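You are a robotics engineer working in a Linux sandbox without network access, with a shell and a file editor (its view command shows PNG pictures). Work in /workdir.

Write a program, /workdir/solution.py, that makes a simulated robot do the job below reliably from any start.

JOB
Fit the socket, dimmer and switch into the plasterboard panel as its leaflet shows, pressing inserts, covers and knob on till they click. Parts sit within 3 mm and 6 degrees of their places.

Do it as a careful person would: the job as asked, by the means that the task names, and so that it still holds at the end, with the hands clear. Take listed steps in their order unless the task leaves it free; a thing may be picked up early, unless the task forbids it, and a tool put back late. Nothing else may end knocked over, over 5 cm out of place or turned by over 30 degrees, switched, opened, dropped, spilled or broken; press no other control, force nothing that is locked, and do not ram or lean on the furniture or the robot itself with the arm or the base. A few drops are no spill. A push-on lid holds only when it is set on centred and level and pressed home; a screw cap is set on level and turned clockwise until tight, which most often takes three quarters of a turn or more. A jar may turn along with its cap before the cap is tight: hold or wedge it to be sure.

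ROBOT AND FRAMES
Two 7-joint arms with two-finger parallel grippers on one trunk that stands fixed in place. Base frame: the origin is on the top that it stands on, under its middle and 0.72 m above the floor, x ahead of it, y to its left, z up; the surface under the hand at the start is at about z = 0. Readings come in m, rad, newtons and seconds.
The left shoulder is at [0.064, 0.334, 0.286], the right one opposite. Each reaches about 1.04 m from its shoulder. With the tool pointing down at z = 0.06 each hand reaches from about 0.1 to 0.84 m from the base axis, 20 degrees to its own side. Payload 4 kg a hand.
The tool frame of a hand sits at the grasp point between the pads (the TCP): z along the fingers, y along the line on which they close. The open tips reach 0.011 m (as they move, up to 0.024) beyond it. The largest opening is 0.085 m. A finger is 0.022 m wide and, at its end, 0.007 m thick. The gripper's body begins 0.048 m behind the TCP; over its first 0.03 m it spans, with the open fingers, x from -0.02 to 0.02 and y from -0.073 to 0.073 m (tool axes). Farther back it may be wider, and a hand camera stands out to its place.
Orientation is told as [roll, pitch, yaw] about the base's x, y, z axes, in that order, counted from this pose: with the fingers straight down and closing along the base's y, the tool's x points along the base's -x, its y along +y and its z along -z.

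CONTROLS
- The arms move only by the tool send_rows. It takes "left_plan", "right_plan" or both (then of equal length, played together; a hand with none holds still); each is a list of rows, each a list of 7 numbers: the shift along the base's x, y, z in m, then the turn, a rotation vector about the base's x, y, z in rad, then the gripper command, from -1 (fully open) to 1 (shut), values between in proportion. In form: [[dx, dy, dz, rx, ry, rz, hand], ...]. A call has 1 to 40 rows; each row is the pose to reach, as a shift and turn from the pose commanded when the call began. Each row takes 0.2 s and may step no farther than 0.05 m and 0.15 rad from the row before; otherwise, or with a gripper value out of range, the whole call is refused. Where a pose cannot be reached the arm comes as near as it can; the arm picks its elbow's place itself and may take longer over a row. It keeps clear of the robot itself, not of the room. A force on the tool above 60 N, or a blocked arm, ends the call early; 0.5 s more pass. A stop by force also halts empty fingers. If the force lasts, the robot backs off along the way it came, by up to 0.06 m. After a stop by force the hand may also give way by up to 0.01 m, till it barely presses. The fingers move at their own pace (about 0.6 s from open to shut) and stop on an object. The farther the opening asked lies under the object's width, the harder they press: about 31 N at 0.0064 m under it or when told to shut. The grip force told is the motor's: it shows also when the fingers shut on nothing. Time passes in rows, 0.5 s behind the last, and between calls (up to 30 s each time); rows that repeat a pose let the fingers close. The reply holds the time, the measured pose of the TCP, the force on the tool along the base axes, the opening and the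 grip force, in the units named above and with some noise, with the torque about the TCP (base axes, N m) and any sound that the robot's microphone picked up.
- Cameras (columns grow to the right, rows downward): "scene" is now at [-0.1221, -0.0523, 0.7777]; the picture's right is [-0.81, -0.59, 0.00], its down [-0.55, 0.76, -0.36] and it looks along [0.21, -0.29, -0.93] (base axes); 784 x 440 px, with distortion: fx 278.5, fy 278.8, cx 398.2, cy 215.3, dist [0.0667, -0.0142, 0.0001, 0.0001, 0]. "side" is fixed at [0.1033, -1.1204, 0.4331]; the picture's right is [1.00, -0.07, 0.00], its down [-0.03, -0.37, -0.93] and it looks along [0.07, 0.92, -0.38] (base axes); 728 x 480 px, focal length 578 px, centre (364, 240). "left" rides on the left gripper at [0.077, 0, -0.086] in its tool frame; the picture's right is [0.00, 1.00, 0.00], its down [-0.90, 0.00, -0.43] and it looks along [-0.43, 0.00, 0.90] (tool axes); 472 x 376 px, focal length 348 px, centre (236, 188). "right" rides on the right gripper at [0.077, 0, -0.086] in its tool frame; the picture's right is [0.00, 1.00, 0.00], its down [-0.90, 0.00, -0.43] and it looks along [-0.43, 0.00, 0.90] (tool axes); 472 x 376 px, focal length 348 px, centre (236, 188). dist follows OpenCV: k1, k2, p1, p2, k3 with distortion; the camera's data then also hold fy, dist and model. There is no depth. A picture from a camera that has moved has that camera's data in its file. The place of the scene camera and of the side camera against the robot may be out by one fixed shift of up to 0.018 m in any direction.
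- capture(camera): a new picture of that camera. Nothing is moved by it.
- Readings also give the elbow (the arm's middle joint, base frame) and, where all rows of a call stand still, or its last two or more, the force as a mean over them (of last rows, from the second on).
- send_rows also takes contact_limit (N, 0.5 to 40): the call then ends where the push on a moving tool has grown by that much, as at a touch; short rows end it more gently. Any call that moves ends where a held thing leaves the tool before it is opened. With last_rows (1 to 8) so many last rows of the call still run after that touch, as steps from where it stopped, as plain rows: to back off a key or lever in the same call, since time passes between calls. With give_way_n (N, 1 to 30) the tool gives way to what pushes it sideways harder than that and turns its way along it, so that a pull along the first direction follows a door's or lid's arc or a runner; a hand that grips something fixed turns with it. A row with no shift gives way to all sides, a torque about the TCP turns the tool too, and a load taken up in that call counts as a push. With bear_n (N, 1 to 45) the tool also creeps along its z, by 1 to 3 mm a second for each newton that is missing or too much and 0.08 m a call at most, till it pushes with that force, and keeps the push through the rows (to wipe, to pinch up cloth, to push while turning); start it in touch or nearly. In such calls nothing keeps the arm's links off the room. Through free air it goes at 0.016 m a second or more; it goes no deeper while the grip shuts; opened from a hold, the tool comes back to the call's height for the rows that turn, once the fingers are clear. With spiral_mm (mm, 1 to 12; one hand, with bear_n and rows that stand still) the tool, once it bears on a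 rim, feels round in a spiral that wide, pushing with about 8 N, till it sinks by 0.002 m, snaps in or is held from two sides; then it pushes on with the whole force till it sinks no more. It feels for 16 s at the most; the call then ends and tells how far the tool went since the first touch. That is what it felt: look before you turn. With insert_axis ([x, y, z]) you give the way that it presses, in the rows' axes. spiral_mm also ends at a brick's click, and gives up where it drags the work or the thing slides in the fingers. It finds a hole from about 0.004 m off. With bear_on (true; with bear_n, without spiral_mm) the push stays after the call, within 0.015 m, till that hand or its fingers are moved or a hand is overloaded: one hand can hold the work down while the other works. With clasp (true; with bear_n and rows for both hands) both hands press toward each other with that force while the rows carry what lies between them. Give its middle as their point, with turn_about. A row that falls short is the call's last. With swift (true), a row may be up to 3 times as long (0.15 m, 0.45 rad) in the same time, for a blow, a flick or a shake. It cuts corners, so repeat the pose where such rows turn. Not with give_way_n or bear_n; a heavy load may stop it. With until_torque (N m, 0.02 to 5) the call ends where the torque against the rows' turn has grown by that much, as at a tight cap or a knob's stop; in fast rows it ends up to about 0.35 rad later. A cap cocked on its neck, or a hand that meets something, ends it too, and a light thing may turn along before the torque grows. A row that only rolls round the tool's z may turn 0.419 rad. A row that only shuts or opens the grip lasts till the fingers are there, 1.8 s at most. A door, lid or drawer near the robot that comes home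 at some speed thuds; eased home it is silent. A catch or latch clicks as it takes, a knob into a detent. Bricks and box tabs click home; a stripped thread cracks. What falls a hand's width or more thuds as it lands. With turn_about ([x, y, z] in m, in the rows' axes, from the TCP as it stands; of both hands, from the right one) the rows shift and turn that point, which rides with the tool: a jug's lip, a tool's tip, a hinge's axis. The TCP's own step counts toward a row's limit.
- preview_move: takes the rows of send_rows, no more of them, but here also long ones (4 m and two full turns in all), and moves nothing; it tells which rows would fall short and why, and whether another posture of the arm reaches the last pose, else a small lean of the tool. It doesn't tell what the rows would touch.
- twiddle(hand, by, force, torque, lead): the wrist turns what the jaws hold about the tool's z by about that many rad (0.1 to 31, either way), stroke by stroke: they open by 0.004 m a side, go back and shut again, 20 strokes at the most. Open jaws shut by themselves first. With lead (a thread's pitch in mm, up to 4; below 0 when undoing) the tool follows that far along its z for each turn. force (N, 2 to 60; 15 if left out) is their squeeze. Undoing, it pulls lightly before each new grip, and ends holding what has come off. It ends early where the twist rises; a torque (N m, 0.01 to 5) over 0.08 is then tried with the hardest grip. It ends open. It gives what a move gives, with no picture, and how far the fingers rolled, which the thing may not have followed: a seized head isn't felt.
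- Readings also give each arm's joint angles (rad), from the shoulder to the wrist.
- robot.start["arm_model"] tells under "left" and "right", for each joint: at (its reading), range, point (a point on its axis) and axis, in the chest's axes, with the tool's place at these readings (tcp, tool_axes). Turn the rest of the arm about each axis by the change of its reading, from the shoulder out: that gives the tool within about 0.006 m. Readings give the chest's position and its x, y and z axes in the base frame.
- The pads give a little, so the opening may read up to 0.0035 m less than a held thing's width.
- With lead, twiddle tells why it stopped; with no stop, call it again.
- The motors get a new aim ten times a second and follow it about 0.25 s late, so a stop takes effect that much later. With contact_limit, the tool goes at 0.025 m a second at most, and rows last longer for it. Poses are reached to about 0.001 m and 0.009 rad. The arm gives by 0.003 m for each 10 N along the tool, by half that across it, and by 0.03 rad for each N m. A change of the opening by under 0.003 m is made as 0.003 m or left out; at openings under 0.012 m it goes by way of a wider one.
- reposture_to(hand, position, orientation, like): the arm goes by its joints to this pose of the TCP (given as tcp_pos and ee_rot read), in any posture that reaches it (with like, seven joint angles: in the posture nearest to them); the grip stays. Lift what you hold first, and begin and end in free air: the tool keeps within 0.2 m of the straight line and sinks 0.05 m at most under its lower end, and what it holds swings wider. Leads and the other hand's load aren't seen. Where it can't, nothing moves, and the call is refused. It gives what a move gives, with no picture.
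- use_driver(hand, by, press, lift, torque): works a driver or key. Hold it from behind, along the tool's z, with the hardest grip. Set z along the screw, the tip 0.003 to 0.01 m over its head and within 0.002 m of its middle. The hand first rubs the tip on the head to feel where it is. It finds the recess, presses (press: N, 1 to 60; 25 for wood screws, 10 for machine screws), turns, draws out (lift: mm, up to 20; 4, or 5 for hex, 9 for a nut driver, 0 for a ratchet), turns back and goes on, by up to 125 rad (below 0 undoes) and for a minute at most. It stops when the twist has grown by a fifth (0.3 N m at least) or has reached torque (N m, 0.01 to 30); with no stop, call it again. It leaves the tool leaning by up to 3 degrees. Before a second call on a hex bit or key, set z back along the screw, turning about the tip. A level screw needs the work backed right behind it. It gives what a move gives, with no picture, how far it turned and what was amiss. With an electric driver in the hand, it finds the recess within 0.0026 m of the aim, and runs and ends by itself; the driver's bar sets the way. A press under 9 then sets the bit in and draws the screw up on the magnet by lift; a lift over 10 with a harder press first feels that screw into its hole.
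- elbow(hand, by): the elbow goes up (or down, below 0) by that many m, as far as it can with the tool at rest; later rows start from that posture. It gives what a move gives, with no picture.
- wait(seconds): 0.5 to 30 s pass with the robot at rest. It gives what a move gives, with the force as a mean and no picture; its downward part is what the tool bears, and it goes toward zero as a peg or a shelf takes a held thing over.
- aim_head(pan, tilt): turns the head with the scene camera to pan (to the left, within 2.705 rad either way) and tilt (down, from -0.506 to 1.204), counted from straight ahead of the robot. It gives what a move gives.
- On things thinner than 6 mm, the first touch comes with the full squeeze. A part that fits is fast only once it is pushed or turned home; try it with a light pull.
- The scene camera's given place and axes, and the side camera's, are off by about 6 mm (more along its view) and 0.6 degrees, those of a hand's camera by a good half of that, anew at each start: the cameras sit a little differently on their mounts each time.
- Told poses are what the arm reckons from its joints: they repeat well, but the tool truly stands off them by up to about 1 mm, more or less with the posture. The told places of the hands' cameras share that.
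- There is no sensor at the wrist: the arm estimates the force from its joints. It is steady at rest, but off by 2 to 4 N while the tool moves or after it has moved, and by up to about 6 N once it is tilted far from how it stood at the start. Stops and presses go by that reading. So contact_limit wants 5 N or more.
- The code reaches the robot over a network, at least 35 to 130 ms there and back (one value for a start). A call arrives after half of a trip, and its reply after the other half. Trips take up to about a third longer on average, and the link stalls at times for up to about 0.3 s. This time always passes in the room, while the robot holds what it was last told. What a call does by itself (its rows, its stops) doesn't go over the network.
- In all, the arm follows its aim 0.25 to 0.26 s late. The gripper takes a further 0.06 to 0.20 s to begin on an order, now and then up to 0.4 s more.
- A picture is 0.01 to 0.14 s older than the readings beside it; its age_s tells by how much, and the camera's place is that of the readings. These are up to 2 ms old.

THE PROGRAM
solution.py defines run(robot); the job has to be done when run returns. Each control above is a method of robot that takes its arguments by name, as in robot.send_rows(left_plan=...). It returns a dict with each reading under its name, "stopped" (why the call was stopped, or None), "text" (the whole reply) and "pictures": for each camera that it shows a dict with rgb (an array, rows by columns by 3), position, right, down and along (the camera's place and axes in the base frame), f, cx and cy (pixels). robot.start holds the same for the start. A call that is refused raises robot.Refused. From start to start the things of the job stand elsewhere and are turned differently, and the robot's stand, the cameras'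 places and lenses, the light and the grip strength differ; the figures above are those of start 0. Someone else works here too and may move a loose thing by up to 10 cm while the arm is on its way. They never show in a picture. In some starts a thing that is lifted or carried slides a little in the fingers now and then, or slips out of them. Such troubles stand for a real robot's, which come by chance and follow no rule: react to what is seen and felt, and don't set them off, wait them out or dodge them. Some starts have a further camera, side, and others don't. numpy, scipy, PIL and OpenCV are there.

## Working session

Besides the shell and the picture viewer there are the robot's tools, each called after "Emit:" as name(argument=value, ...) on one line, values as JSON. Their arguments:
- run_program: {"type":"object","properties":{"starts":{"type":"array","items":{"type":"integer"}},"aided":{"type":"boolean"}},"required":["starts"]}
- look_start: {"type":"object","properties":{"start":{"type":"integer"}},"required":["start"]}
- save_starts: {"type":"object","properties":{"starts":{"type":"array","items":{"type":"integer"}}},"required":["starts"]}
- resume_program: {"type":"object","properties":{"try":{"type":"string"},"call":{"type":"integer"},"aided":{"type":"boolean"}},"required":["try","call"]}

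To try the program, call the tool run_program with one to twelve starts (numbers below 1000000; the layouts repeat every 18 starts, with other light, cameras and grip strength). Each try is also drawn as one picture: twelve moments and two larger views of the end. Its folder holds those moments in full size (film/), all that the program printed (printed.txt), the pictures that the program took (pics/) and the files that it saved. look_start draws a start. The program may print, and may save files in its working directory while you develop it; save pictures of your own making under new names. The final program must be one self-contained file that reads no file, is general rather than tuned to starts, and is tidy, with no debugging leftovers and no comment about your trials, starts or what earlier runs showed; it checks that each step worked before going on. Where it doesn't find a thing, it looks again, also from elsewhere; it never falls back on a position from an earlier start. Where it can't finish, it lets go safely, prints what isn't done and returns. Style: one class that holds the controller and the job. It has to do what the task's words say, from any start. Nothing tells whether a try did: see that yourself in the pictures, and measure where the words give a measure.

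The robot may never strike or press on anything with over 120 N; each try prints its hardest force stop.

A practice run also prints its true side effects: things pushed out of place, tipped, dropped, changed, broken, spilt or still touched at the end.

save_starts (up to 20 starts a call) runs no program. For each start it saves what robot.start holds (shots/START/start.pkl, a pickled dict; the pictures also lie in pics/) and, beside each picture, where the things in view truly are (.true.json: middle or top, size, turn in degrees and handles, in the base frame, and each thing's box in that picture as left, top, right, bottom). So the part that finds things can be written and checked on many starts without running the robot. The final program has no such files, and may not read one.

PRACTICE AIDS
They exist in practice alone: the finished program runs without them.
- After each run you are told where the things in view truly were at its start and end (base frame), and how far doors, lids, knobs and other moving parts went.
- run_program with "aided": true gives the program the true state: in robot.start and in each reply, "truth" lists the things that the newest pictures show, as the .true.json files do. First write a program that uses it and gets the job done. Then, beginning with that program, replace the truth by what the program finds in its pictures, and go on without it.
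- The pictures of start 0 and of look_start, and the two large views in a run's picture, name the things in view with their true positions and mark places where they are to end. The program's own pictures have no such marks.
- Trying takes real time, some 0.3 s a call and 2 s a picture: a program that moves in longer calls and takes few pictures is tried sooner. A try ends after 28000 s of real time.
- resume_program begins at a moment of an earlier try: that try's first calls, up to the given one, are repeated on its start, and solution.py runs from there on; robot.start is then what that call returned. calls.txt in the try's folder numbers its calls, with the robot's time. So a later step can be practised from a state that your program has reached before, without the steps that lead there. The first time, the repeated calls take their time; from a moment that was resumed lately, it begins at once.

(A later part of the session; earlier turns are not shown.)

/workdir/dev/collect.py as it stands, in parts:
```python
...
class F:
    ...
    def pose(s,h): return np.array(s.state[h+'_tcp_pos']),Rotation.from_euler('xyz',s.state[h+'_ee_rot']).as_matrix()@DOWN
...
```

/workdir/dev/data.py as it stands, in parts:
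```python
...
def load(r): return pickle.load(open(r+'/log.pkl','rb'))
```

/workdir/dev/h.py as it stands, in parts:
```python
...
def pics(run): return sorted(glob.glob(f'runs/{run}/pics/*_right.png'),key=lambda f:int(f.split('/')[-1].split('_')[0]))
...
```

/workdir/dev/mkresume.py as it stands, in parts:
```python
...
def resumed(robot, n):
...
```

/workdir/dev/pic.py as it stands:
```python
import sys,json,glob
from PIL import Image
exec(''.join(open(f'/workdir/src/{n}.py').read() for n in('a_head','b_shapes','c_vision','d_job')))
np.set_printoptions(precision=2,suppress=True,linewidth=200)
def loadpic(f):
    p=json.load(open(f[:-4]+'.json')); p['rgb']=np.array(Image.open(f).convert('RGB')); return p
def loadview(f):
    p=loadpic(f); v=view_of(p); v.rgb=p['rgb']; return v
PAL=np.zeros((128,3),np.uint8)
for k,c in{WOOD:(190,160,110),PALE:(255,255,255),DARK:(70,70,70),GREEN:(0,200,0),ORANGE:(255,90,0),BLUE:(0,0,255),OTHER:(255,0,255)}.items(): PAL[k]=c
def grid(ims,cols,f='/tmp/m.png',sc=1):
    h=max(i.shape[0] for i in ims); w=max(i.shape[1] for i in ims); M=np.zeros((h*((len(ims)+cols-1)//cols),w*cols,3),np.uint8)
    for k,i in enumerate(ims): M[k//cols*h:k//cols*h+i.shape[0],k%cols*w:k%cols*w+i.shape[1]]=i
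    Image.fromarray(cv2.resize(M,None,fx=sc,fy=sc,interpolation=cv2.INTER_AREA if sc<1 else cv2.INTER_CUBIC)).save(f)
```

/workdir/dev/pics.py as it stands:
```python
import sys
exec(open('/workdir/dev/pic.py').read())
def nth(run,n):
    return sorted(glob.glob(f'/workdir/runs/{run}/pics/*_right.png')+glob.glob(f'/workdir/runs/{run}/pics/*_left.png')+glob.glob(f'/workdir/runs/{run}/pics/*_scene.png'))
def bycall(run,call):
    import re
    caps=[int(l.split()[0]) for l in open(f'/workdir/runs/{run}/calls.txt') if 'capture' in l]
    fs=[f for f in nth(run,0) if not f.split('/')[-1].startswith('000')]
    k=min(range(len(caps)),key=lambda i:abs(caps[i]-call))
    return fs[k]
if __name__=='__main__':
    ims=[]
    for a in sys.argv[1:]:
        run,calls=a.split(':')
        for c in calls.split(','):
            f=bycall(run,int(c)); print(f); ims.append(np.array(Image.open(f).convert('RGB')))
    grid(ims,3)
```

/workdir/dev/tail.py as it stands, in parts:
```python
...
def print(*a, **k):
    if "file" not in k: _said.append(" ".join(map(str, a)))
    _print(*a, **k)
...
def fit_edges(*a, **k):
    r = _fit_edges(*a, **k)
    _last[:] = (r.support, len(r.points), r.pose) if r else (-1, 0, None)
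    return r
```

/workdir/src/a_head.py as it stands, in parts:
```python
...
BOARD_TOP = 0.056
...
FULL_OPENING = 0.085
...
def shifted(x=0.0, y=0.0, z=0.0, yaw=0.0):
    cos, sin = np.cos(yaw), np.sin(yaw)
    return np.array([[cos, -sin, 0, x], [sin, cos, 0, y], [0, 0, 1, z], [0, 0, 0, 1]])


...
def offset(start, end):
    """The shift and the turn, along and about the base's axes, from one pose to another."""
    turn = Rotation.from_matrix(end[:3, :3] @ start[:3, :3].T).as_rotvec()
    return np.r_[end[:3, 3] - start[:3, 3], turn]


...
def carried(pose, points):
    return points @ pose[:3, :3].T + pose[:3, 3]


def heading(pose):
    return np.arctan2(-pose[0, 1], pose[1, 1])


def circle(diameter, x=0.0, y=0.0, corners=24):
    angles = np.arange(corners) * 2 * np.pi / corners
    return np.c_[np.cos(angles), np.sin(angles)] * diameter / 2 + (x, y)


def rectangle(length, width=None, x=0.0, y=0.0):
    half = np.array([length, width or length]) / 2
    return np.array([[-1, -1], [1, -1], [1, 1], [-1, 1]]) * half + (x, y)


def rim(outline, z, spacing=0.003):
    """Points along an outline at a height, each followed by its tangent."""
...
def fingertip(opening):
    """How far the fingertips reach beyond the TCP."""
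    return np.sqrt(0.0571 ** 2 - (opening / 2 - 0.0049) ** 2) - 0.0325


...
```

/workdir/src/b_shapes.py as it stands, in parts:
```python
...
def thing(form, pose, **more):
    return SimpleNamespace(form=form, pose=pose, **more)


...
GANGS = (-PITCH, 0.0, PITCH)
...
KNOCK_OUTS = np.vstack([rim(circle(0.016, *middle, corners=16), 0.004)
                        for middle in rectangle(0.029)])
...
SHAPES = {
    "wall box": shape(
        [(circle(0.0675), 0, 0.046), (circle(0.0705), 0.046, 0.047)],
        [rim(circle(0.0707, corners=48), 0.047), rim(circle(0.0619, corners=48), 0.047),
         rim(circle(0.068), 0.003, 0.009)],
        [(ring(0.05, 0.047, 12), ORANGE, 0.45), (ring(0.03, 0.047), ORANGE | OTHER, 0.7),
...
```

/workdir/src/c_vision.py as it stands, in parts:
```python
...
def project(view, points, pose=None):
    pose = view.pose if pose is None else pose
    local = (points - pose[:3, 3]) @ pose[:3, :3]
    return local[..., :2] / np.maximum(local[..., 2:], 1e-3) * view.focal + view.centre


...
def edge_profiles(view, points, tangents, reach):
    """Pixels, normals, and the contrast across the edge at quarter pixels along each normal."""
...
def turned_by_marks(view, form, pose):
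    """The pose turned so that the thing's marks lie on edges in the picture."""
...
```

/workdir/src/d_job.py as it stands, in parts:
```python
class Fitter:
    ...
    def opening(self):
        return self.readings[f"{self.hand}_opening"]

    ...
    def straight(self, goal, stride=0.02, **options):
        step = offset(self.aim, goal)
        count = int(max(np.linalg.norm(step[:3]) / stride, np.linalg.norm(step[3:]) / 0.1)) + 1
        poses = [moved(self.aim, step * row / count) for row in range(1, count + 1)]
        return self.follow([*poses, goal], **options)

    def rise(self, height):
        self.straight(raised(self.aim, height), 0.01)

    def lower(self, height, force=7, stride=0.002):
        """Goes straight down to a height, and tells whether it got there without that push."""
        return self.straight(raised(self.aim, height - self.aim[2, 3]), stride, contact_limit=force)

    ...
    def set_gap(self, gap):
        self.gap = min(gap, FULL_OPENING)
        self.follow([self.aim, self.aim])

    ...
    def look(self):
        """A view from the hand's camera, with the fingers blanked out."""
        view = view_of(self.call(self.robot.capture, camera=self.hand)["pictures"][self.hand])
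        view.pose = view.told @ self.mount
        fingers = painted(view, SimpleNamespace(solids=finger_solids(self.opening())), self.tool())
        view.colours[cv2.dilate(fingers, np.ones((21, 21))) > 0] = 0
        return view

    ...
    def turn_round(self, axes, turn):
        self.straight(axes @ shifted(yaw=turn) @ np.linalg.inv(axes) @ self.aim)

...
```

```bash
cd /workdir && grep -v "infeas" runs/031_start39/log.txt | sed -n '12,50p' | cut -c1-210; grep "TURN\|start\|inspect\|stopped\|#.*{" runs/031_start38/log.txt runs/031_start41/log.txt runs/031_start42/log.txt -h | cut -c1-150
```

```text
calibrated right 9 [ 258.9 -280.3    0. ] -90.1 [ 3.3  2.  -4.4] [ 3. -2.  2.]
loose [('wall box', 428.0, -78.0), ('wall box', 249.0, -57.0), ('wall box', 141.0, -30.0)]
== start ('wall box', 0)
  plan wall box [427.6 -77.7  -0.1] 16.5 cost 0.11 turn -158 lean -0.07 final
  travel #33 [432.  -74.  117.4] -141.0 [0.47, 0.61, 0.14, 0.07, -0.07, 0.0] j [ 0.4  0.6 -0.3  1.7  0.2  0.9 -0.1]
  plan wall box [427.5 -77.7  -0.1] 16.5 cost -0.19 turn -158 lean -0.07 final
  measure True [-0.2 -0.4  0.1] [-0.  0.  0.] sup 0.98
  measure True [ 0.2 -0.3 -0.1] [-0.  0.  0.] sup 1.00
  travel #48 [ 260.1 -208.9  126.9] -157.6 [0.26, 0.53, 0.15, -0.14, -0.07, -0.0] j [ 0.3  0.2 -0.3  2.4  0.1  0.7 -0.2]
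  held  [ 0.3  0.2 -0.9] [-0. -1.  0.] sup 0.98 top 0.13
  drift 1 [ 0.3 -0.1 -0.1] [ 0.  0. -1.] sup 0.95 n 134
   #54 t=97 {'contact_limit': 7} z=78.7 tip=56.6 F [-1.3, -1.8, 22.5] w 0.0475 the force on the tool changed by as much 
  RECOVER #54 pic 14  w 0.0475 [ 262.  -208.5   78.7] -157.6 sup 0.95 ['wall box: it slipped out of the fingers']
   SHORT [1.9 0.2 5.1] [ 1. -7.  0.] [0.26, 0.53, 0.18, -0.14, -0.07, 0.0] [0.251, 0.138, -0.302, 2.306, 0.038, 0.775, -0.19] F [0.7, 0.3, 0.9]  | right joints allow a turn about the tool's z of: [2.967, -5.061
  travel #57 [ 340.6 -522.   326.1] 145.6 [0.34, -0.6, 0.35, 0.0, 0.0, 0.0] j [-0.4  0.1  0.3  1.7 -0.   1.3  0. ]
  travel #58 [ 340.6 -522.   326.1] 145.6 [0.34, -0.6, 0.35, 0.0, 0.0, 0.0] j [-0.4  0.1  0.3  1.7 -0.   1.3  0. ]
  travel #60 [ 291.8 -225.7  274.8] -30.0 [0.32, 0.19, 0.28, 2.43, 0.3, 0.0] j [-0.1  0.1 -0.3  1.9 -0.2  1.4  2.5]
  travel #64 [ 260.4 -214.6  160.3] 105.0 [0.23, 0.52, 0.18, -1.83, 0.0, 0.0] j [ 0.3  0.1 -0.2  2.4  0.   0.7 -1.8]
  travel #67 [ 264.3 -210.7  160.3] 165.0 [0.24, 0.53, 0.18, -0.79, 0.0, 0.0] j [ 0.3  0.1 -0.3  2.3  0.   0.7 -0.8]
  travel #70 [ 261.7 -204.6  160.3] -120.0 [0.24, 0.56, 0.18, 0.49, 0.0, 0.0] j [ 0.2  0.1 -0.4  2.3  0.1  0.7  0.4]
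  travel #73 [ 274.6 -267.6  147.8] -75.0 [0.26, -0.26, 0.14, 2.1, 0.45, 0.0] j [-1.   0.4 -0.9  2.3 -0.2  0.7  2.1]
  travel #75 [ 340.6 -522.   326.1] 145.6 [0.34, -0.6, 0.35, 0.0, 0.0, 0.0] j [-0.9  0.1 -0.3  1.7  0.   1.3 -0. ]
  SEARCH wall box [ 262.  -208.5    0. ] #58-75 [('[249.2 -56.4  -0.3] 9.0', 'tilt 0.00'), ('[ 259.  -208.4    9.9] -90.1', 'tilt 0.01')] merits [(576, 0.0), (576, 0.0), (-326, 1.8), (-340, 1.8), (-353, 1.5)]
  plan wall box [249.2 -56.4  -0.3] 9.0 cost 0.11 turn -158 lean -0.07 final
  travel #77 [254.1 -53.3 117.2] -148.5 [0.36, 0.94, 0.14, -0.39, -0.07, 0.0] j [ 0.4  0.5 -0.8  2.1  0.5  0.8 -0.9]
  plan wall box [249.1 -56.9  -0.1] 10.5 cost -0.19 turn -158 lean -0.07 final
  measure True [-0.2 -0.1 -0.1] [ 0.  0. -0.] sup 0.99
  measure True [ 0.2 -0.2  0.1] [ 0. -0. -0.] sup 0.98
  travel #92 [ 260.1 -208.9  126.9] -157.6 [0.26, 0.53, 0.15, -0.14, -0.07, -0.0] j [-0.2  0.3 -0.8  2.3  0.3  0.7 -0.5]
  held  [0.6 0.6 0.5] [ 3. -1. -0.] sup 0.98 top 0.13
  drift 1 [ 0.7 -0.2 -0.1] [ 0.  0. -1.] sup 0.77 n 108
   #98 t=177 {'contact_limit': 7} z=110.3 tip=92.6 F [-0.3, 1.0, 1.7] w 0.0672 the force on the tool changed by as much 
  WIGGLE sank 0.2 [-0.3, 1.1, 7.4]
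   #100 t=184 {'contact_limit': 7} z=110.2 tip=92.6 F [0.8, -0.2, 1.6] w 0.0672 the force on the tool changed by as much 
   #102 t=202 {'contact_limit': 7} z=109.7 tip=92.1 F [1.4, 1.0, 2.3] w 0.0672 the force on the tool changed by as much 
  lower_in False [-0.1 -1.3 47.3] [ 1. -2.  8.]
  travel #104 [ 259.5 -209.3  126.4] -157.6 [0.26, 0.53, 0.15, -0.14, -0.07, 0.0] j [-0.1  0.3 -0.8  2.3  0.3  0.7 -0.5]
  held  [-0.1 -0.2 -0.1] [ 0. -4. -0.] sup 0.98 top 0.13
  drift 1 [ 0.4 -0.3 -0.2] [ 0.  0. -1.] sup 0.83 n 116
== start ('wall box', 0)
   #53 t=96 {'contact_limit': 7} z=74.1 tip=56.6 F [-0.4, 0.3, 3.1] w 0.0672 the force on the tool changed by as much 
  inspect [ 0.  -0.3 -0.3] [-1.  3.  1.] sup 0.99 n 142
== start ('wall box', 1)
   #81 t=130 {'contact_limit': 7} z=75.4 tip=57.1 F [-0.6, 1.1, 3.5] w 0.0672 the force on the tool changed by as much 
  inspect [-0.  -0.6 -0.2] [-0. -2. -2.] sup 0.99 n 142
== start ('wall box', 2)
   #105 t=161 {'contact_limit': 7} z=75.6 tip=56.8 F [-0.6, 0.2, 2.4] w 0.0672 the force on the tool changed by as much 
  TURN 3.0 w 0.0475 [0.2, -0.1, 0.4] 0.0
  TURN -3.0 w 0.0516 [-1.4, -0.6, 0.3] 0.0
  TURN -6.0 w 0.0497 [-1.2, 1.0, 0.1] 0.6
  inspect [-0.2  0.6 -0.3] [ 2.  1. -1.] sup 0.97 n 139
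== start ('wall box', 0)
   #58 t=110 {'contact_limit': 7} z=74.1 tip=56.5 F [0.9, 0.7, 0.8] w 0.067 the force on the tool changed by as much 
  TURN -7.5 w 0.0507 [0.3, 0.3, 0.0] 0.1
  TURN -3.0 w 0.0481 [1.1, 0.8, -0.2] 0.1
  inspect [-0.6 -1.4 -0.4] [-1.  5. -1.] sup 0.99 n 143
== start ('wall box', 1)
   #102 t=171 {'contact_limit': 7} z=75.6 tip=57.4 F [1.5, 2.0, 2.7] w 0.0673 the force on the tool changed by as much 
  inspect [-0.5 -0.7 -0. ] [ 2. -1.  0.] sup 0.99 n 142
== start ('wall box', 2)
   #125 t=205 {'contact_limit': 7} z=53.5 tip=35.3 F [0.4, -0.3, 1.2] w 0.0673 the force on the tool changed by as much 
   #145 t=238 {'contact_limit': 7} z=74.8 tip=56.6 F [0.7, 0.4, 0.4] w 0.0673 the force on the tool changed by as much 
  inspect [-0.9  0.2 -0.4] [ 2. -2.  1.] sup 1.00 n 144
== start ('wall box', 0)
   #52 t=95 {'contact_limit': 7} z=74.1 tip=56.5 F [-1.3, 1.7, 0.7] w 0.0673 the force on the tool changed by as much 
  inspect [ 0.2 -0.6 -0.3] [-1.  6. -2.] sup 0.99 n 142
== start ('wall box', 1)
   #80 t=133 {'contact_limit': 7} z=75.6 tip=57.5 F [-1.2, 0.8, 3.5] w 0.0673 the force on the tool changed by as much 
  inspect [ 0.2  0.1 -0.6] [-0.  5.  1.] sup 1.00 n 144
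== start ('wall box', 2)
   #108 t=169 {'contact_limit': 7} z=76.3 tip=57.5 F [0.9, 2.1, 3.2] w 0.0673 the force on the tool changed by as much 
  TURN -4.5 w 0.0492 [-0.7, 2.0, 1.5] 0.0
  inspect [ 0.3  0.8 -0.4] [ 0.  2. -2.] sup 1.00 n 144
```

```bash
cd /workdir && cat dev/mkresume.py; sed -n '103,114p' runs/031_start38/calls.txt; python dev/pics.py 031_start38:109,118,126,133
```

```text
import sys,pickle,base64
run,snippet=sys.argv[1],open(sys.argv[2]).read()
src=''.join(open(f'/workdir/src/{n}.py').read() for n in('a_head','b_shapes','c_vision','d_job'))+open('/workdir/dev/tail.py').read()
st=pickle.load(open(f'/workdir/runs/{run}/state.pkl','rb'))
import zlib
blob=base64.b64encode(zlib.compress(pickle.dumps(st))).decode()
src+=f'''
import base64, zlib
def resumed(robot, n):
    st = pickle.loads(zlib.decompress(base64.b64decode("{blob}")))
    s = Fitter.__new__(Fitter)
    s.robot, s.readings = robot, dict(robot.start)
    s.held = s.lost = None; s.gap = FULL_OPENING; s.sounds = ""; s.failed_grasps = []; s._top = 0
    s.__dict__.update(st); s.skyline = st["skyline"].astype(np.float32)
    s.loose = [thing(SHAPES[k], p, merit=2, view=None) for k, p in st["loose"] if k in dict(STEPS[n:])]
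    s.fitted = [thing(SHAPES[k], s.panel @ shifted(GANGS[g], 0, SHAPES[k].home)) for k, g in STEPS[:n]]
    s.use(s.hand)
    return s
'''+snippet
open('/workdir/solution.py','w').write(src)
103 154.8 s send_rows
104 155.8 s send_rows
105 160.7 s send_rows
106 161.9 s send_rows
107 163.6 s send_rows
108 164.8 s send_rows
109 164.8 s capture
110 166.4 s send_rows
111 170.0 s send_rows
112 173.2 s send_rows
113 174.9 s send_rows
114 176.1 s send_rows
/workdir/runs/031_start38/pics/131_right.png
/workdir/runs/031_start38/pics/140_right.png
/workdir/runs/031_start38/pics/149_right.png
/workdir/runs/031_start38/pics/159_right.png
```

View /tmp/m.png

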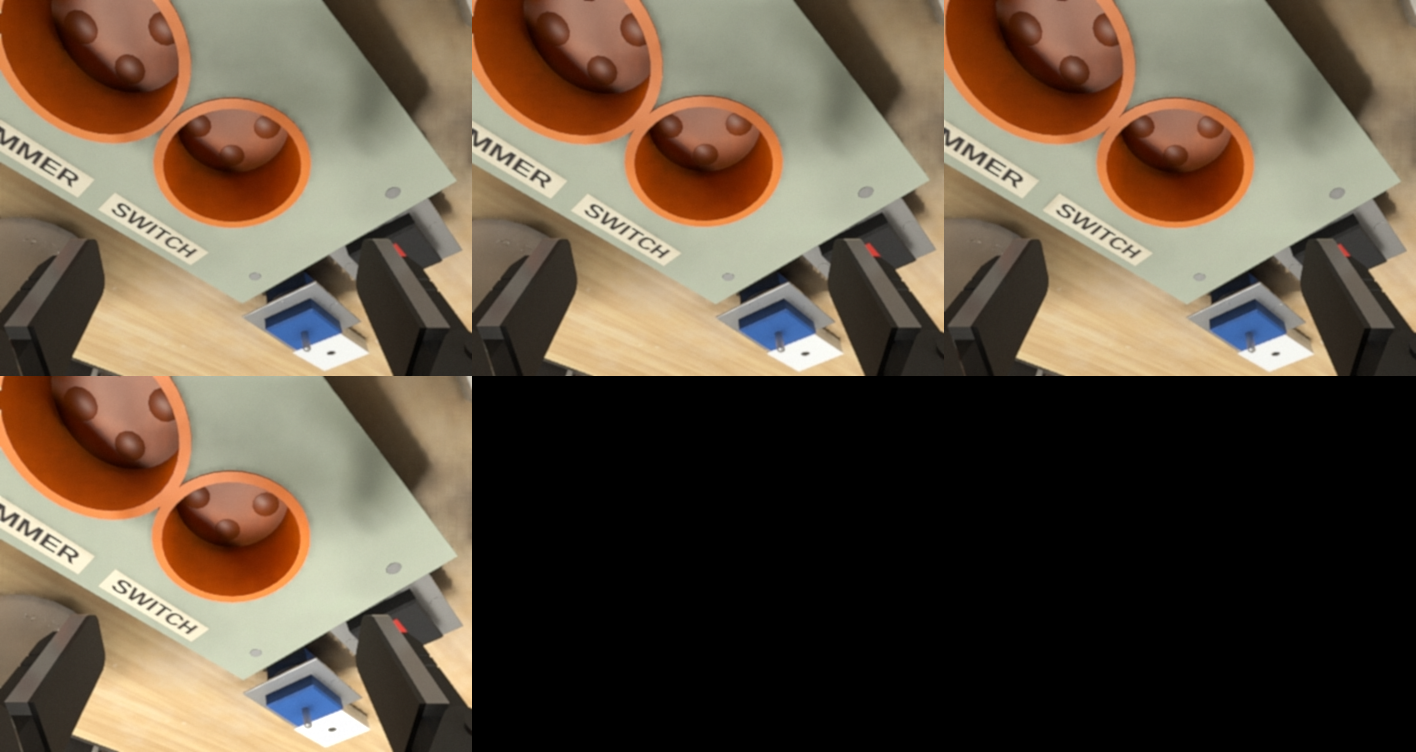

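```bash
cd /workdir && cat > /tmp/sn.py <<'E'
def run(robot):
    s = resumed(robot, 2)
    form = SHAPES["wall box"]; form.marks = (KNOCK_OUTS, np.arange(-90, 90) * np.pi / 360)
    box = thing(form, s.panel @ shifted(GANGS[2], 0, form.home))
    above = s.aim
    def now():
        v = s.look()
        p = fit_edges(v, form, box.pose, (0.001, 0.001, 0.0003, 0.002, 0.002, 1e-4)).pose
        return np.degrees(offset(box.pose, turned_by_marks(v, form, p))[5])
    a = now()
    for gap in (0.044, 0.047, 0.052, 0.06):
        out = []
        for turn in (6, -6, 0, -6, 6):
            s.set_gap(0.03)
            tips = carried(s.aim, np.array([0, 0, fingertip(0.045)]))
            s.lower(s.aim[2, 3] - tips[2] + BOARD_TOP - 0.01, stride=0.004)
            s.set_gap(gap); w = s.opening()
            s.turn_round(box.pose, np.radians(turn))
            s.set_gap(0.03)
            s.straight(above, 0.01); s.set_gap(FULL_OPENING)
            b = now(); out.append((turn, round(b - a, 1), round(b, 1), w)); a = b
        print(gap, [tuple(map(float, o)) for o in out])
E
python dev/mkresume.py 031_start38 /tmp/sn.py
```

```text
(no output)
```

Emit:
resume_program(try="031_start38", call=108)

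```text
start 38: the program ran to its end; ended at 433 s after 161 calls; force stops 0; side effects: none; picture: runs/032_start38/film.png
truly, at the start (base frame, m): wall box middle [0.148, -0.066, 0.024], turned -122.0 degrees; wall box middle [0.318, -0.076, 0.024], turned -90.0 degrees; wall box middle [0.458, -0.045, 0.024], turned -82.0 degrees; triple frame middle [0.424, -0.291, 0.006], turned -94.0 degrees; socket insert middle [0.378, -0.472, 0.02], turned -118.0 degrees; dimmer insert middle [0.181, -0.51, 0.028], turned -94.0 degrees; switch insert middle [0.276, -0.482, 0.02], turned -94.0 degrees; socket cover middle [0.153, 0.079, 0.007], turned -100.0 degrees; dimmer cover middle [0.149, -0.601, 0.007], turned -91.0 degrees; switch rocker middle [0.348, 0.022, 0.007], turned -99.0 degrees; dimmer knob middle [0.34, -0.607, 0.008], turned -58.0 degrees; wing nut middle [0.43, 0.17, 0.012], turned -120.0 degrees; worn stator middle [0.34, 0.155, 0.05], turned -90.0 degrees; panel leaflet middle [0.606, -0.352, 0.133], turned -93.0 degrees; wing nut middle [0.43, 0.245, 0.012], turned -70.0 degrees; new stator middle [0.24, 0.16, 0.05], turned -90.0 degrees
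truly, at the end (base frame, m): wall box middle [0.26, -0.281, 0.034], turned -91.0 degrees; wall box middle [0.261, -0.351, 0.034], turned -102.0 degrees; wall box middle [0.26, -0.209, 0.034], turned -93.0 degrees; triple frame middle [0.424, -0.291, 0.006], turned -94.0 degrees; socket insert middle [0.378, -0.472, 0.02], turned -118.0 degrees; dimmer insert middle [0.181, -0.51, 0.028], turned -94.0 degrees; switch insert middle [0.276, -0.482, 0.02], turned -94.0 degrees; socket cover middle [0.153, 0.079, 0.007], turned -100.0 degrees; dimmer cover middle [0.149, -0.601, 0.007], turned -91.0 degrees; switch rocker middle [0.348, 0.022, 0.007], turned -99.0 degrees; dimmer knob middle [0.34, -0.607, 0.008], turned -58.0 degrees; scrap tray middle [0.275, 0.545, 0.018], turned -90.0 degrees; panel leaflet middle [0.606, -0.352, 0.133], turned -93.0 degrees; outlet flange middle [0.405, 0.375, 0.027], turned -87.0 degrees; pump leaflet middle [0.649, 0.335, 0.133], turned -90.0 degrees; wing nut middle [0.43, 0.245, 0.012], turned -70.0 degrees
0.044 [(6.0, 10.5, 6.0, 0.0389), (-6.0, -8.5, -2.5, 0.0443), (0.0, 5.5, 3.0, 0.0448), (-6.0, -10.5, -7.5, 0.0443), (6.0, 3.0, -4.5, 0.0448)]
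0.047 [(6.0, 10.0, 5.5, 0.0464), (-6.0, -6.0, -0.5, 0.0483), (0.0, -5.5, -6.0, 0.0481), (-6.0, -4.5, -10.5, 0.044), (6.0, 4.0, -6.5, 0.0481)]
0.052 [(6.0, 0.5, -6.0, 0.0491), (-6.0, -3.5, -9.5, 0.0497), (0.0, -0.0, -9.5, 0.0537), (-6.0, -8.5, -18.0, 0.0543), (6.0, 10.0, -8.0, 0.0537)]
0.06 [(6.0, 1.5, -6.5, 0.0597), (-6.0, -4.0, -10.5, 0.0608), (0.0, -0.5, -11.0, 0.0597), (-6.0, -7.5, -18.5, 0.0591), (6.0, 7.5, -11.0, 0.0629)]
```

```bash
cd /workdir && cat > /tmp/sn.py <<'E'
def run(robot):
    s = resumed(robot, 2)
    form = SHAPES["wall box"]; form.marks = (KNOCK_OUTS, np.arange(-90, 90) * np.pi / 360)
    box = thing(form, s.panel @ shifted(GANGS[2], 0, form.home))
    above = s.aim
    def now():
        v = s.look()
        p = fit_edges(v, form, box.pose, (0.001, 0.001, 0.0003, 0.002, 0.002, 1e-4)).pose
        return np.degrees(offset(box.pose, turned_by_marks(v, form, p))[5])
    a = now()
    for gap, depth in ((0.055, 0.001), (0.055, 0.003), (0.051, 0.002)):
        out = []
        for turn in (6, -6, 0, -6, 6):
            s.set_gap(gap)
            s.lower(0.06)
            s.rise(-depth); f = s.readings["right_ft_force"][2]
            s.turn_round(box.pose, np.radians(turn))
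            s.rise(0.01)
            s.straight(above, 0.01); s.set_gap(FULL_OPENING)
            b = now(); out.append((turn, round(b - a, 1), round(b, 1), f)); a = b
        print(gap, [tuple(map(float, o)) for o in out])
E
python dev/mkresume.py 031_start38 /tmp/sn.py
```

```text
(no output)
```

Emit:
resume_program(try="031_start38", call=108)

```text
start 38: the program ran to its end; ended at 353 s after 121 calls; force stops 0; side effects: none; picture: runs/033_start38/film.png
truly, at the start (base frame, m): wall box middle [0.148, -0.066, 0.024], turned -122.0 degrees; wall box middle [0.318, -0.076, 0.024], turned -90.0 degrees; wall box middle [0.458, -0.045, 0.024], turned -82.0 degrees; triple frame middle [0.424, -0.291, 0.006], turned -94.0 degrees; socket insert middle [0.378, -0.472, 0.02], turned -118.0 degrees; dimmer insert middle [0.181, -0.51, 0.028], turned -94.0 degrees; switch insert middle [0.276, -0.482, 0.02], turned -94.0 degrees; socket cover middle [0.153, 0.079, 0.007], turned -100.0 degrees; dimmer cover middle [0.149, -0.601, 0.007], turned -91.0 degrees; switch rocker middle [0.348, 0.022, 0.007], turned -99.0 degrees; dimmer knob middle [0.34, -0.607, 0.008], turned -58.0 degrees; wing nut middle [0.43, 0.17, 0.012], turned -120.0 degrees; worn stator middle [0.34, 0.155, 0.05], turned -90.0 degrees; panel leaflet middle [0.606, -0.352, 0.133], turned -93.0 degrees; wing nut middle [0.43, 0.245, 0.012], turned -70.0 degrees; new stator middle [0.24, 0.16, 0.05], turned -90.0 degrees
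truly, at the end (base frame, m): wall box middle [0.26, -0.281, 0.034], turned -91.0 degrees; wall box middle [0.259, -0.35, 0.034], turned -87.0 degrees; wall box middle [0.26, -0.209, 0.034], turned -93.0 degrees; triple frame middle [0.424, -0.291, 0.006], turned -94.0 degrees; socket insert middle [0.378, -0.472, 0.02], turned -118.0 degrees; dimmer insert middle [0.181, -0.51, 0.028], turned -94.0 degrees; switch insert middle [0.276, -0.482, 0.02], turned -94.0 degrees; socket cover middle [0.153, 0.079, 0.007], turned -100.0 degrees; dimmer cover middle [0.149, -0.601, 0.007], turned -91.0 degrees; switch rocker middle [0.348, 0.022, 0.007], turned -99.0 degrees; dimmer knob middle [0.34, -0.607, 0.008], turned -58.0 degrees; scrap tray middle [0.275, 0.545, 0.018], turned -90.0 degrees; panel leaflet middle [0.606, -0.352, 0.133], turned -93.0 degrees; outlet flange middle [0.405, 0.375, 0.027], turned -87.0 degrees; pump leaflet middle [0.649, 0.335, 0.133], turned -90.0 degrees; wing nut middle [0.43, 0.245, 0.012], turned -70.0 degrees
0.055 [(6.0, 11.5, 7.0, 3.8), (-6.0, -4.5, 2.5, 4.8), (0.0, -0.5, 2.0, 3.8), (-6.0, -9.0, -7.0, 3.5), (6.0, 11.0, 4.0, 4.0)]
0.055 [(6.0, 3.0, 7.0, 8.0), (-6.0, -2.0, 5.0, 8.2), (0.0, -0.0, 5.0, 9.2), (-6.0, -11.0, -6.0, 10.1), (6.0, 11.5, 5.5, 8.2)]
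0.051 [(6.0, 2.5, 8.0, 7.1), (-6.0, -2.5, 5.5, 7.0), (0.0, -0.5, 5.0, 6.5), (-6.0, -10.5, -5.5, 7.6), (6.0, 11.0, 5.5, 7.3)]
```

```bash
cd /workdir && cat > /tmp/t.py <<'E'
exec(open('/workdir/dev/h.py').read())
st=pickle.load(open('runs/031_start38/state.pkl','rb')); form=SHAPES['wall box']
fs=pics('033_start38')[-16:]; ims=[]
truth=[-3,3,-3,-3,-9,-3]+[9,3,3,-3,3]*2
for f,t in list(zip(fs,truth))[-6:]:
    v=loadview(f); v.pose=v.told@st['mount']
    p=fit_edges(v,form,st['panel']@shifted(GANGS[2],0,form.home),(0.001,0.001,0.0003,0.002,0.002,1e-4)).pose@shifted(yaw=np.radians(t))
    im=cv2.resize(v.rgb,None,fx=4,fy=4,interpolation=cv2.INTER_CUBIC)
    for q in project(v,carried(p,KNOCK_OUTS[:,:3])): cv2.circle(im,tuple(np.int32((q+.5)*4)),2,(0,255,0),-1)
    ims.append(im[80*4:190*4,175*4:295*4])
grid(ims,3)
E
python /tmp/t.py
```

```text
(no output)
```

View /tmp/m.png

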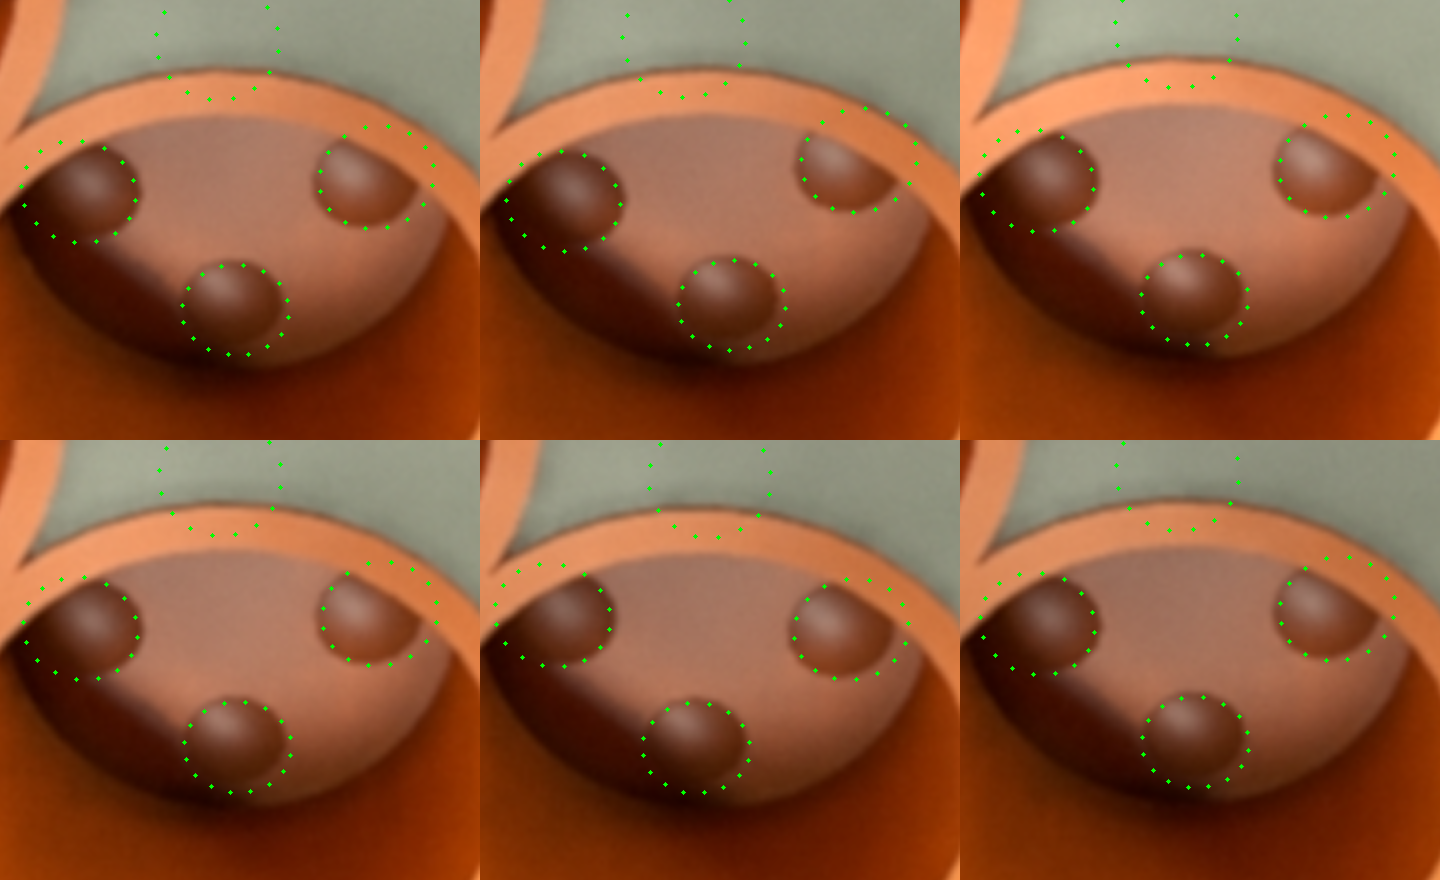

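```bash
cd /workdir && cat > /tmp/t.py <<'E'
exec(open('/workdir/dev/h.py').read())
st=pickle.load(open('runs/031_start38/state.pkl','rb')); form=SHAPES['wall box']
fs=pics('033_start38')[-16:]
truth=[-3,3,-3,-3,-9,-3]+[9,3,3,-3,3]*2
D=[]
for f,t in list(zip(fs,truth))[5:]:
    v=loadview(f); v.pose=v.told@st['mount']
    D.append((v,fit_edges(v,form,st['panel']@shifted(GANGS[2],0,form.home),(0.001,0.001,0.0003,0.002,0.002,1e-4)).pose,t))
def marks(d,s,z): return np.vstack([rim(circle(d,*m,corners=16),z) for m in rectangle(s)])
def vis(v,p,m):
    e=carried(np.linalg.inv(p),v.pose[:3,3]); q=m[:,:3]+(e-m[:,:3])*((0.047-m[:,2])/(e[2]-m[:,2]))[:,None]
    return m[np.hypot(q[:,0],q[:,1])<0.0295]
res=[]
for d,s,z in itertools.product((0.014,0.0145,0.015,0.0155,0.016),(0.027,0.0275,0.028,0.0285,0.029),(0.002,0.003,0.004,0.005)):
    tot=[]
    for v,p,t in D:
        q=p@shifted(yaw=np.radians(t)); m=vis(v,q,marks(d,s,z))
        c=edge_profiles(v,carried(q,m[:,:3]),m[:,3:]@q[:3,:3].T,1)[2][:,4]; tot.append(np.mean(c/(c+10)))
    res.append((round(np.mean(tot),3),d,s,z))
res.sort(reverse=True); print(res[:6])
for _,d,s,z in res[:3]:
    form.marks=(marks(d,s,z),np.arange(-45,45)*np.pi/180)
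    print([(t,round(np.degrees(offset(p,turned_by_marks(v,form,p))[5]))) for v,p,t in D])
E
python /tmp/t.py
```

```text
[(np.float32(0.547), 0.015, 0.027, 0.004), (np.float32(0.542), 0.015, 0.027, 0.003), (np.float32(0.542), 0.0145, 0.027, 0.004), (np.float32(0.535), 0.0155, 0.0275, 0.003), (np.float32(0.533), 0.015, 0.0275, 0.003), (np.float32(0.53), 0.0155, 0.027, 0.004)]
[(-3, 2), (9, 8), (3, 1), (3, 4), (-3, -5), (3, 4), (9, 6), (3, 1), (3, 1), (-3, -3), (3, 1)]
[(-3, 2), (9, 8), (3, 3), (3, 4), (-3, -7), (3, 4), (9, 9), (3, 4), (3, 3), (-3, -5), (3, 4)]
[(-3, 2), (9, 4), (3, 0), (3, 3), (-3, -3), (3, 0), (9, 8), (3, 1), (3, 0), (-3, -2), (3, 1)]
```

```bash
cd /workdir && cat > /tmp/t.py <<'E'
import re
exec(open('/workdir/dev/h.py').read())
exec(open('/workdir/dev/pics.py').read().split("if __name__")[0])
form=SHAPES['wall box']
T={36:(-89,-92,-95),37:(-93,-91,-88),38:(-89,-92,-95),39:(-91,-83,-89),40:(-91,-93,-89),41:(-97,-91,-92),42:(-91,-87,-82),43:(-90,-90,-90),44:(-90,-91,-89)}
D=[]
for s,ts in T.items():
    run=f'030_start{s}'; st=pickle.load(open(f'runs/{run}/state.pkl','rb'))
    for g,e in re.findall(r"== \('wall box', (\d)\) True t=\d+ #(\d+)",open(f'runs/{run}/log.txt').read()):
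        v=loadview(bycall(run,int(e))); v.pose=v.told@st['mount']; n=st['panel']@shifted(GANGS[int(g)],0,form.home)
        D.append((v,fit_edges(v,form,n,(0.001,0.001,0.0003,0.002,0.002,1e-4)).pose,ts[int(g)]+90,n))
st=pickle.load(open('runs/031_start38/state.pkl','rb'))
for f,t in zip(pics('033_start38')[-10:],[9,3,3,-3,3]*2):
    v=loadview(f); v.pose=v.told@st['mount']; n=st['panel']@shifted(GANGS[2],0,form.home)
    D.append((v,fit_edges(v,form,n,(0.001,0.001,0.0003,0.002,0.002,1e-4)).pose,t,n))
def marks(d,s,z): return np.vstack([rim(circle(d,*m,corners=16),z) for m in rectangle(s)])
for d,s,z in((0.016,0.029,0.004),(0.015,0.027,0.004),(0.015,0.027,0.003),(0.015,0.026,0.003),(0.015,0.028,0.003),(0.016,0.027,0.003),(0.016,0.028,0.003),(0.016,0.027,0.002),(0.0155,0.0275,0.003),(0.016,0.026,0.002)):
    form.marks=(marks(d,s,z),np.arange(-30,30)*np.pi/120)
    for k in (1,3):
        e=np.array([np.degrees(heading(turned_by_marks(x[0],form,x[k])))+90-x[2] for x in D])
        print(d,s,z,k,'rms %.2f max %.1f'%(np.sqrt((e**2).mean()),abs(e).max()),end=' | ')
    print()
E
python /tmp/t.py
```

```text
0.016 0.029 0.004 1 rms 1.25 max 3.0 | 0.016 0.029 0.004 3 rms 1.91 max 4.5 | 
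0.015 0.027 0.004 1 rms 1.92 max 3.0 | 0.015 0.027 0.004 3 rms 1.61 max 4.5 | 
0.015 0.027 0.003 1 rms 1.45 max 4.5 | 0.015 0.027 0.003 3 rms 1.63 max 6.0 | 
0.015 0.026 0.003 1 rms 0.81 max 1.5 | 0.015 0.026 0.003 3 rms 1.58 max 6.0 | 
0.015 0.028 0.003 1 rms 1.37 max 3.0 | 0.015 0.028 0.003 3 rms 1.54 max 4.5 | 
0.016 0.027 0.003 1 rms 1.30 max 4.5 | 0.016 0.027 0.003 3 rms 1.54 max 4.5 | 
0.016 0.028 0.003 1 rms 1.15 max 3.0 | 0.016 0.028 0.003 3 rms 1.48 max 4.5 | 
0.016 0.027 0.002 1 rms 1.19 max 3.0 | 0.016 0.027 0.002 3 rms 2.52 max 9.0 | 
0.0155 0.0275 0.003 1 rms 1.49 max 4.5 | 0.0155 0.0275 0.003 3 rms 1.49 max 4.5 | 
0.016 0.026 0.002 1 rms 1.91 max 4.5 | 0.016 0.026 0.002 3 rms 2.63 max 9.0 | 
```

```bash
cd /workdir && sed -i 's/^for d,s,z in((0.016,0.029.*/for d,s,z in itertools.product((0.0145,0.015,0.0155),(0.0248,0.0255,0.026,0.0265),(0.002,0.003)):/' /tmp/t.py && python /tmp/t.py
```

```text
0.0145 0.0248 0.002 1 rms 3.22 max 13.0 | 0.0145 0.0248 0.002 3 rms 4.35 max 11.5 | 
0.0145 0.0248 0.003 1 rms 1.45 max 4.5 | 0.0145 0.0248 0.003 3 rms 3.18 max 10.0 | 
0.0145 0.0255 0.002 1 rms 1.64 max 7.0 | 0.0145 0.0255 0.002 3 rms 3.02 max 8.5 | 
0.0145 0.0255 0.003 1 rms 1.04 max 3.0 | 0.0145 0.0255 0.003 3 rms 1.61 max 4.5 | 
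0.0145 0.026 0.002 1 rms 1.95 max 10.0 | 0.0145 0.026 0.002 3 rms 2.58 max 8.5 | 
0.0145 0.026 0.003 1 rms 0.99 max 2.5 | 0.0145 0.026 0.003 3 rms 1.67 max 6.0 | 
0.0145 0.0265 0.002 1 rms 1.95 max 10.0 | 0.0145 0.0265 0.002 3 rms 2.42 max 8.5 | 
0.0145 0.0265 0.003 1 rms 1.02 max 1.5 | 0.0145 0.0265 0.003 3 rms 1.64 max 6.0 | 
0.015 0.0248 0.002 1 rms 3.70 max 11.5 | 0.015 0.0248 0.002 3 rms 4.23 max 11.5 | 
0.015 0.0248 0.003 1 rms 2.40 max 13.0 | 0.015 0.0248 0.003 3 rms 3.02 max 11.5 | 
0.015 0.0255 0.002 1 rms 2.11 max 10.0 | 0.015 0.0255 0.002 3 rms 3.98 max 10.5 | 
0.015 0.0255 0.003 1 rms 0.90 max 1.5 | 0.015 0.0255 0.003 3 rms 2.09 max 7.5 | 
0.015 0.026 0.002 1 rms 1.85 max 8.5 | 0.015 0.026 0.002 3 rms 2.90 max 11.5 | 
0.015 0.026 0.003 1 rms 0.81 max 1.5 | 0.015 0.026 0.003 3 rms 1.58 max 6.0 | 
0.015 0.0265 0.002 1 rms 0.85 max 3.0 | 0.015 0.0265 0.002 3 rms 2.33 max 8.5 | 
0.015 0.0265 0.003 1 rms 0.98 max 1.5 | 0.015 0.0265 0.003 3 rms 1.64 max 6.0 | 
0.0155 0.0248 0.002 1 rms 3.66 max 11.5 | 0.0155 0.0248 0.002 3 rms 4.36 max 11.5 | 
0.0155 0.0248 0.003 1 rms 2.65 max 13.0 | 0.0155 0.0248 0.003 3 rms 3.07 max 13.0 | 
0.0155 0.0255 0.002 1 rms 2.56 max 11.5 | 0.0155 0.0255 0.002 3 rms 3.96 max 11.5 | 
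0.0155 0.0255 0.003 1 rms 0.94 max 1.5 | 0.0155 0.0255 0.003 3 rms 2.15 max 7.5 | 
0.0155 0.026 0.002 1 rms 1.39 max 4.5 | 0.0155 0.026 0.002 3 rms 2.49 max 7.5 | 
0.0155 0.026 0.003 1 rms 0.85 max 1.5 | 0.0155 0.026 0.003 3 rms 1.74 max 6.0 | 
0.0155 0.0265 0.002 1 rms 1.03 max 3.0 | 0.0155 0.0265 0.002 3 rms 2.45 max 9.0 | 
0.0155 0.0265 0.003 1 rms 1.00 max 3.0 | 0.0155 0.0265 0.003 3 rms 1.59 max 6.0 | 
```

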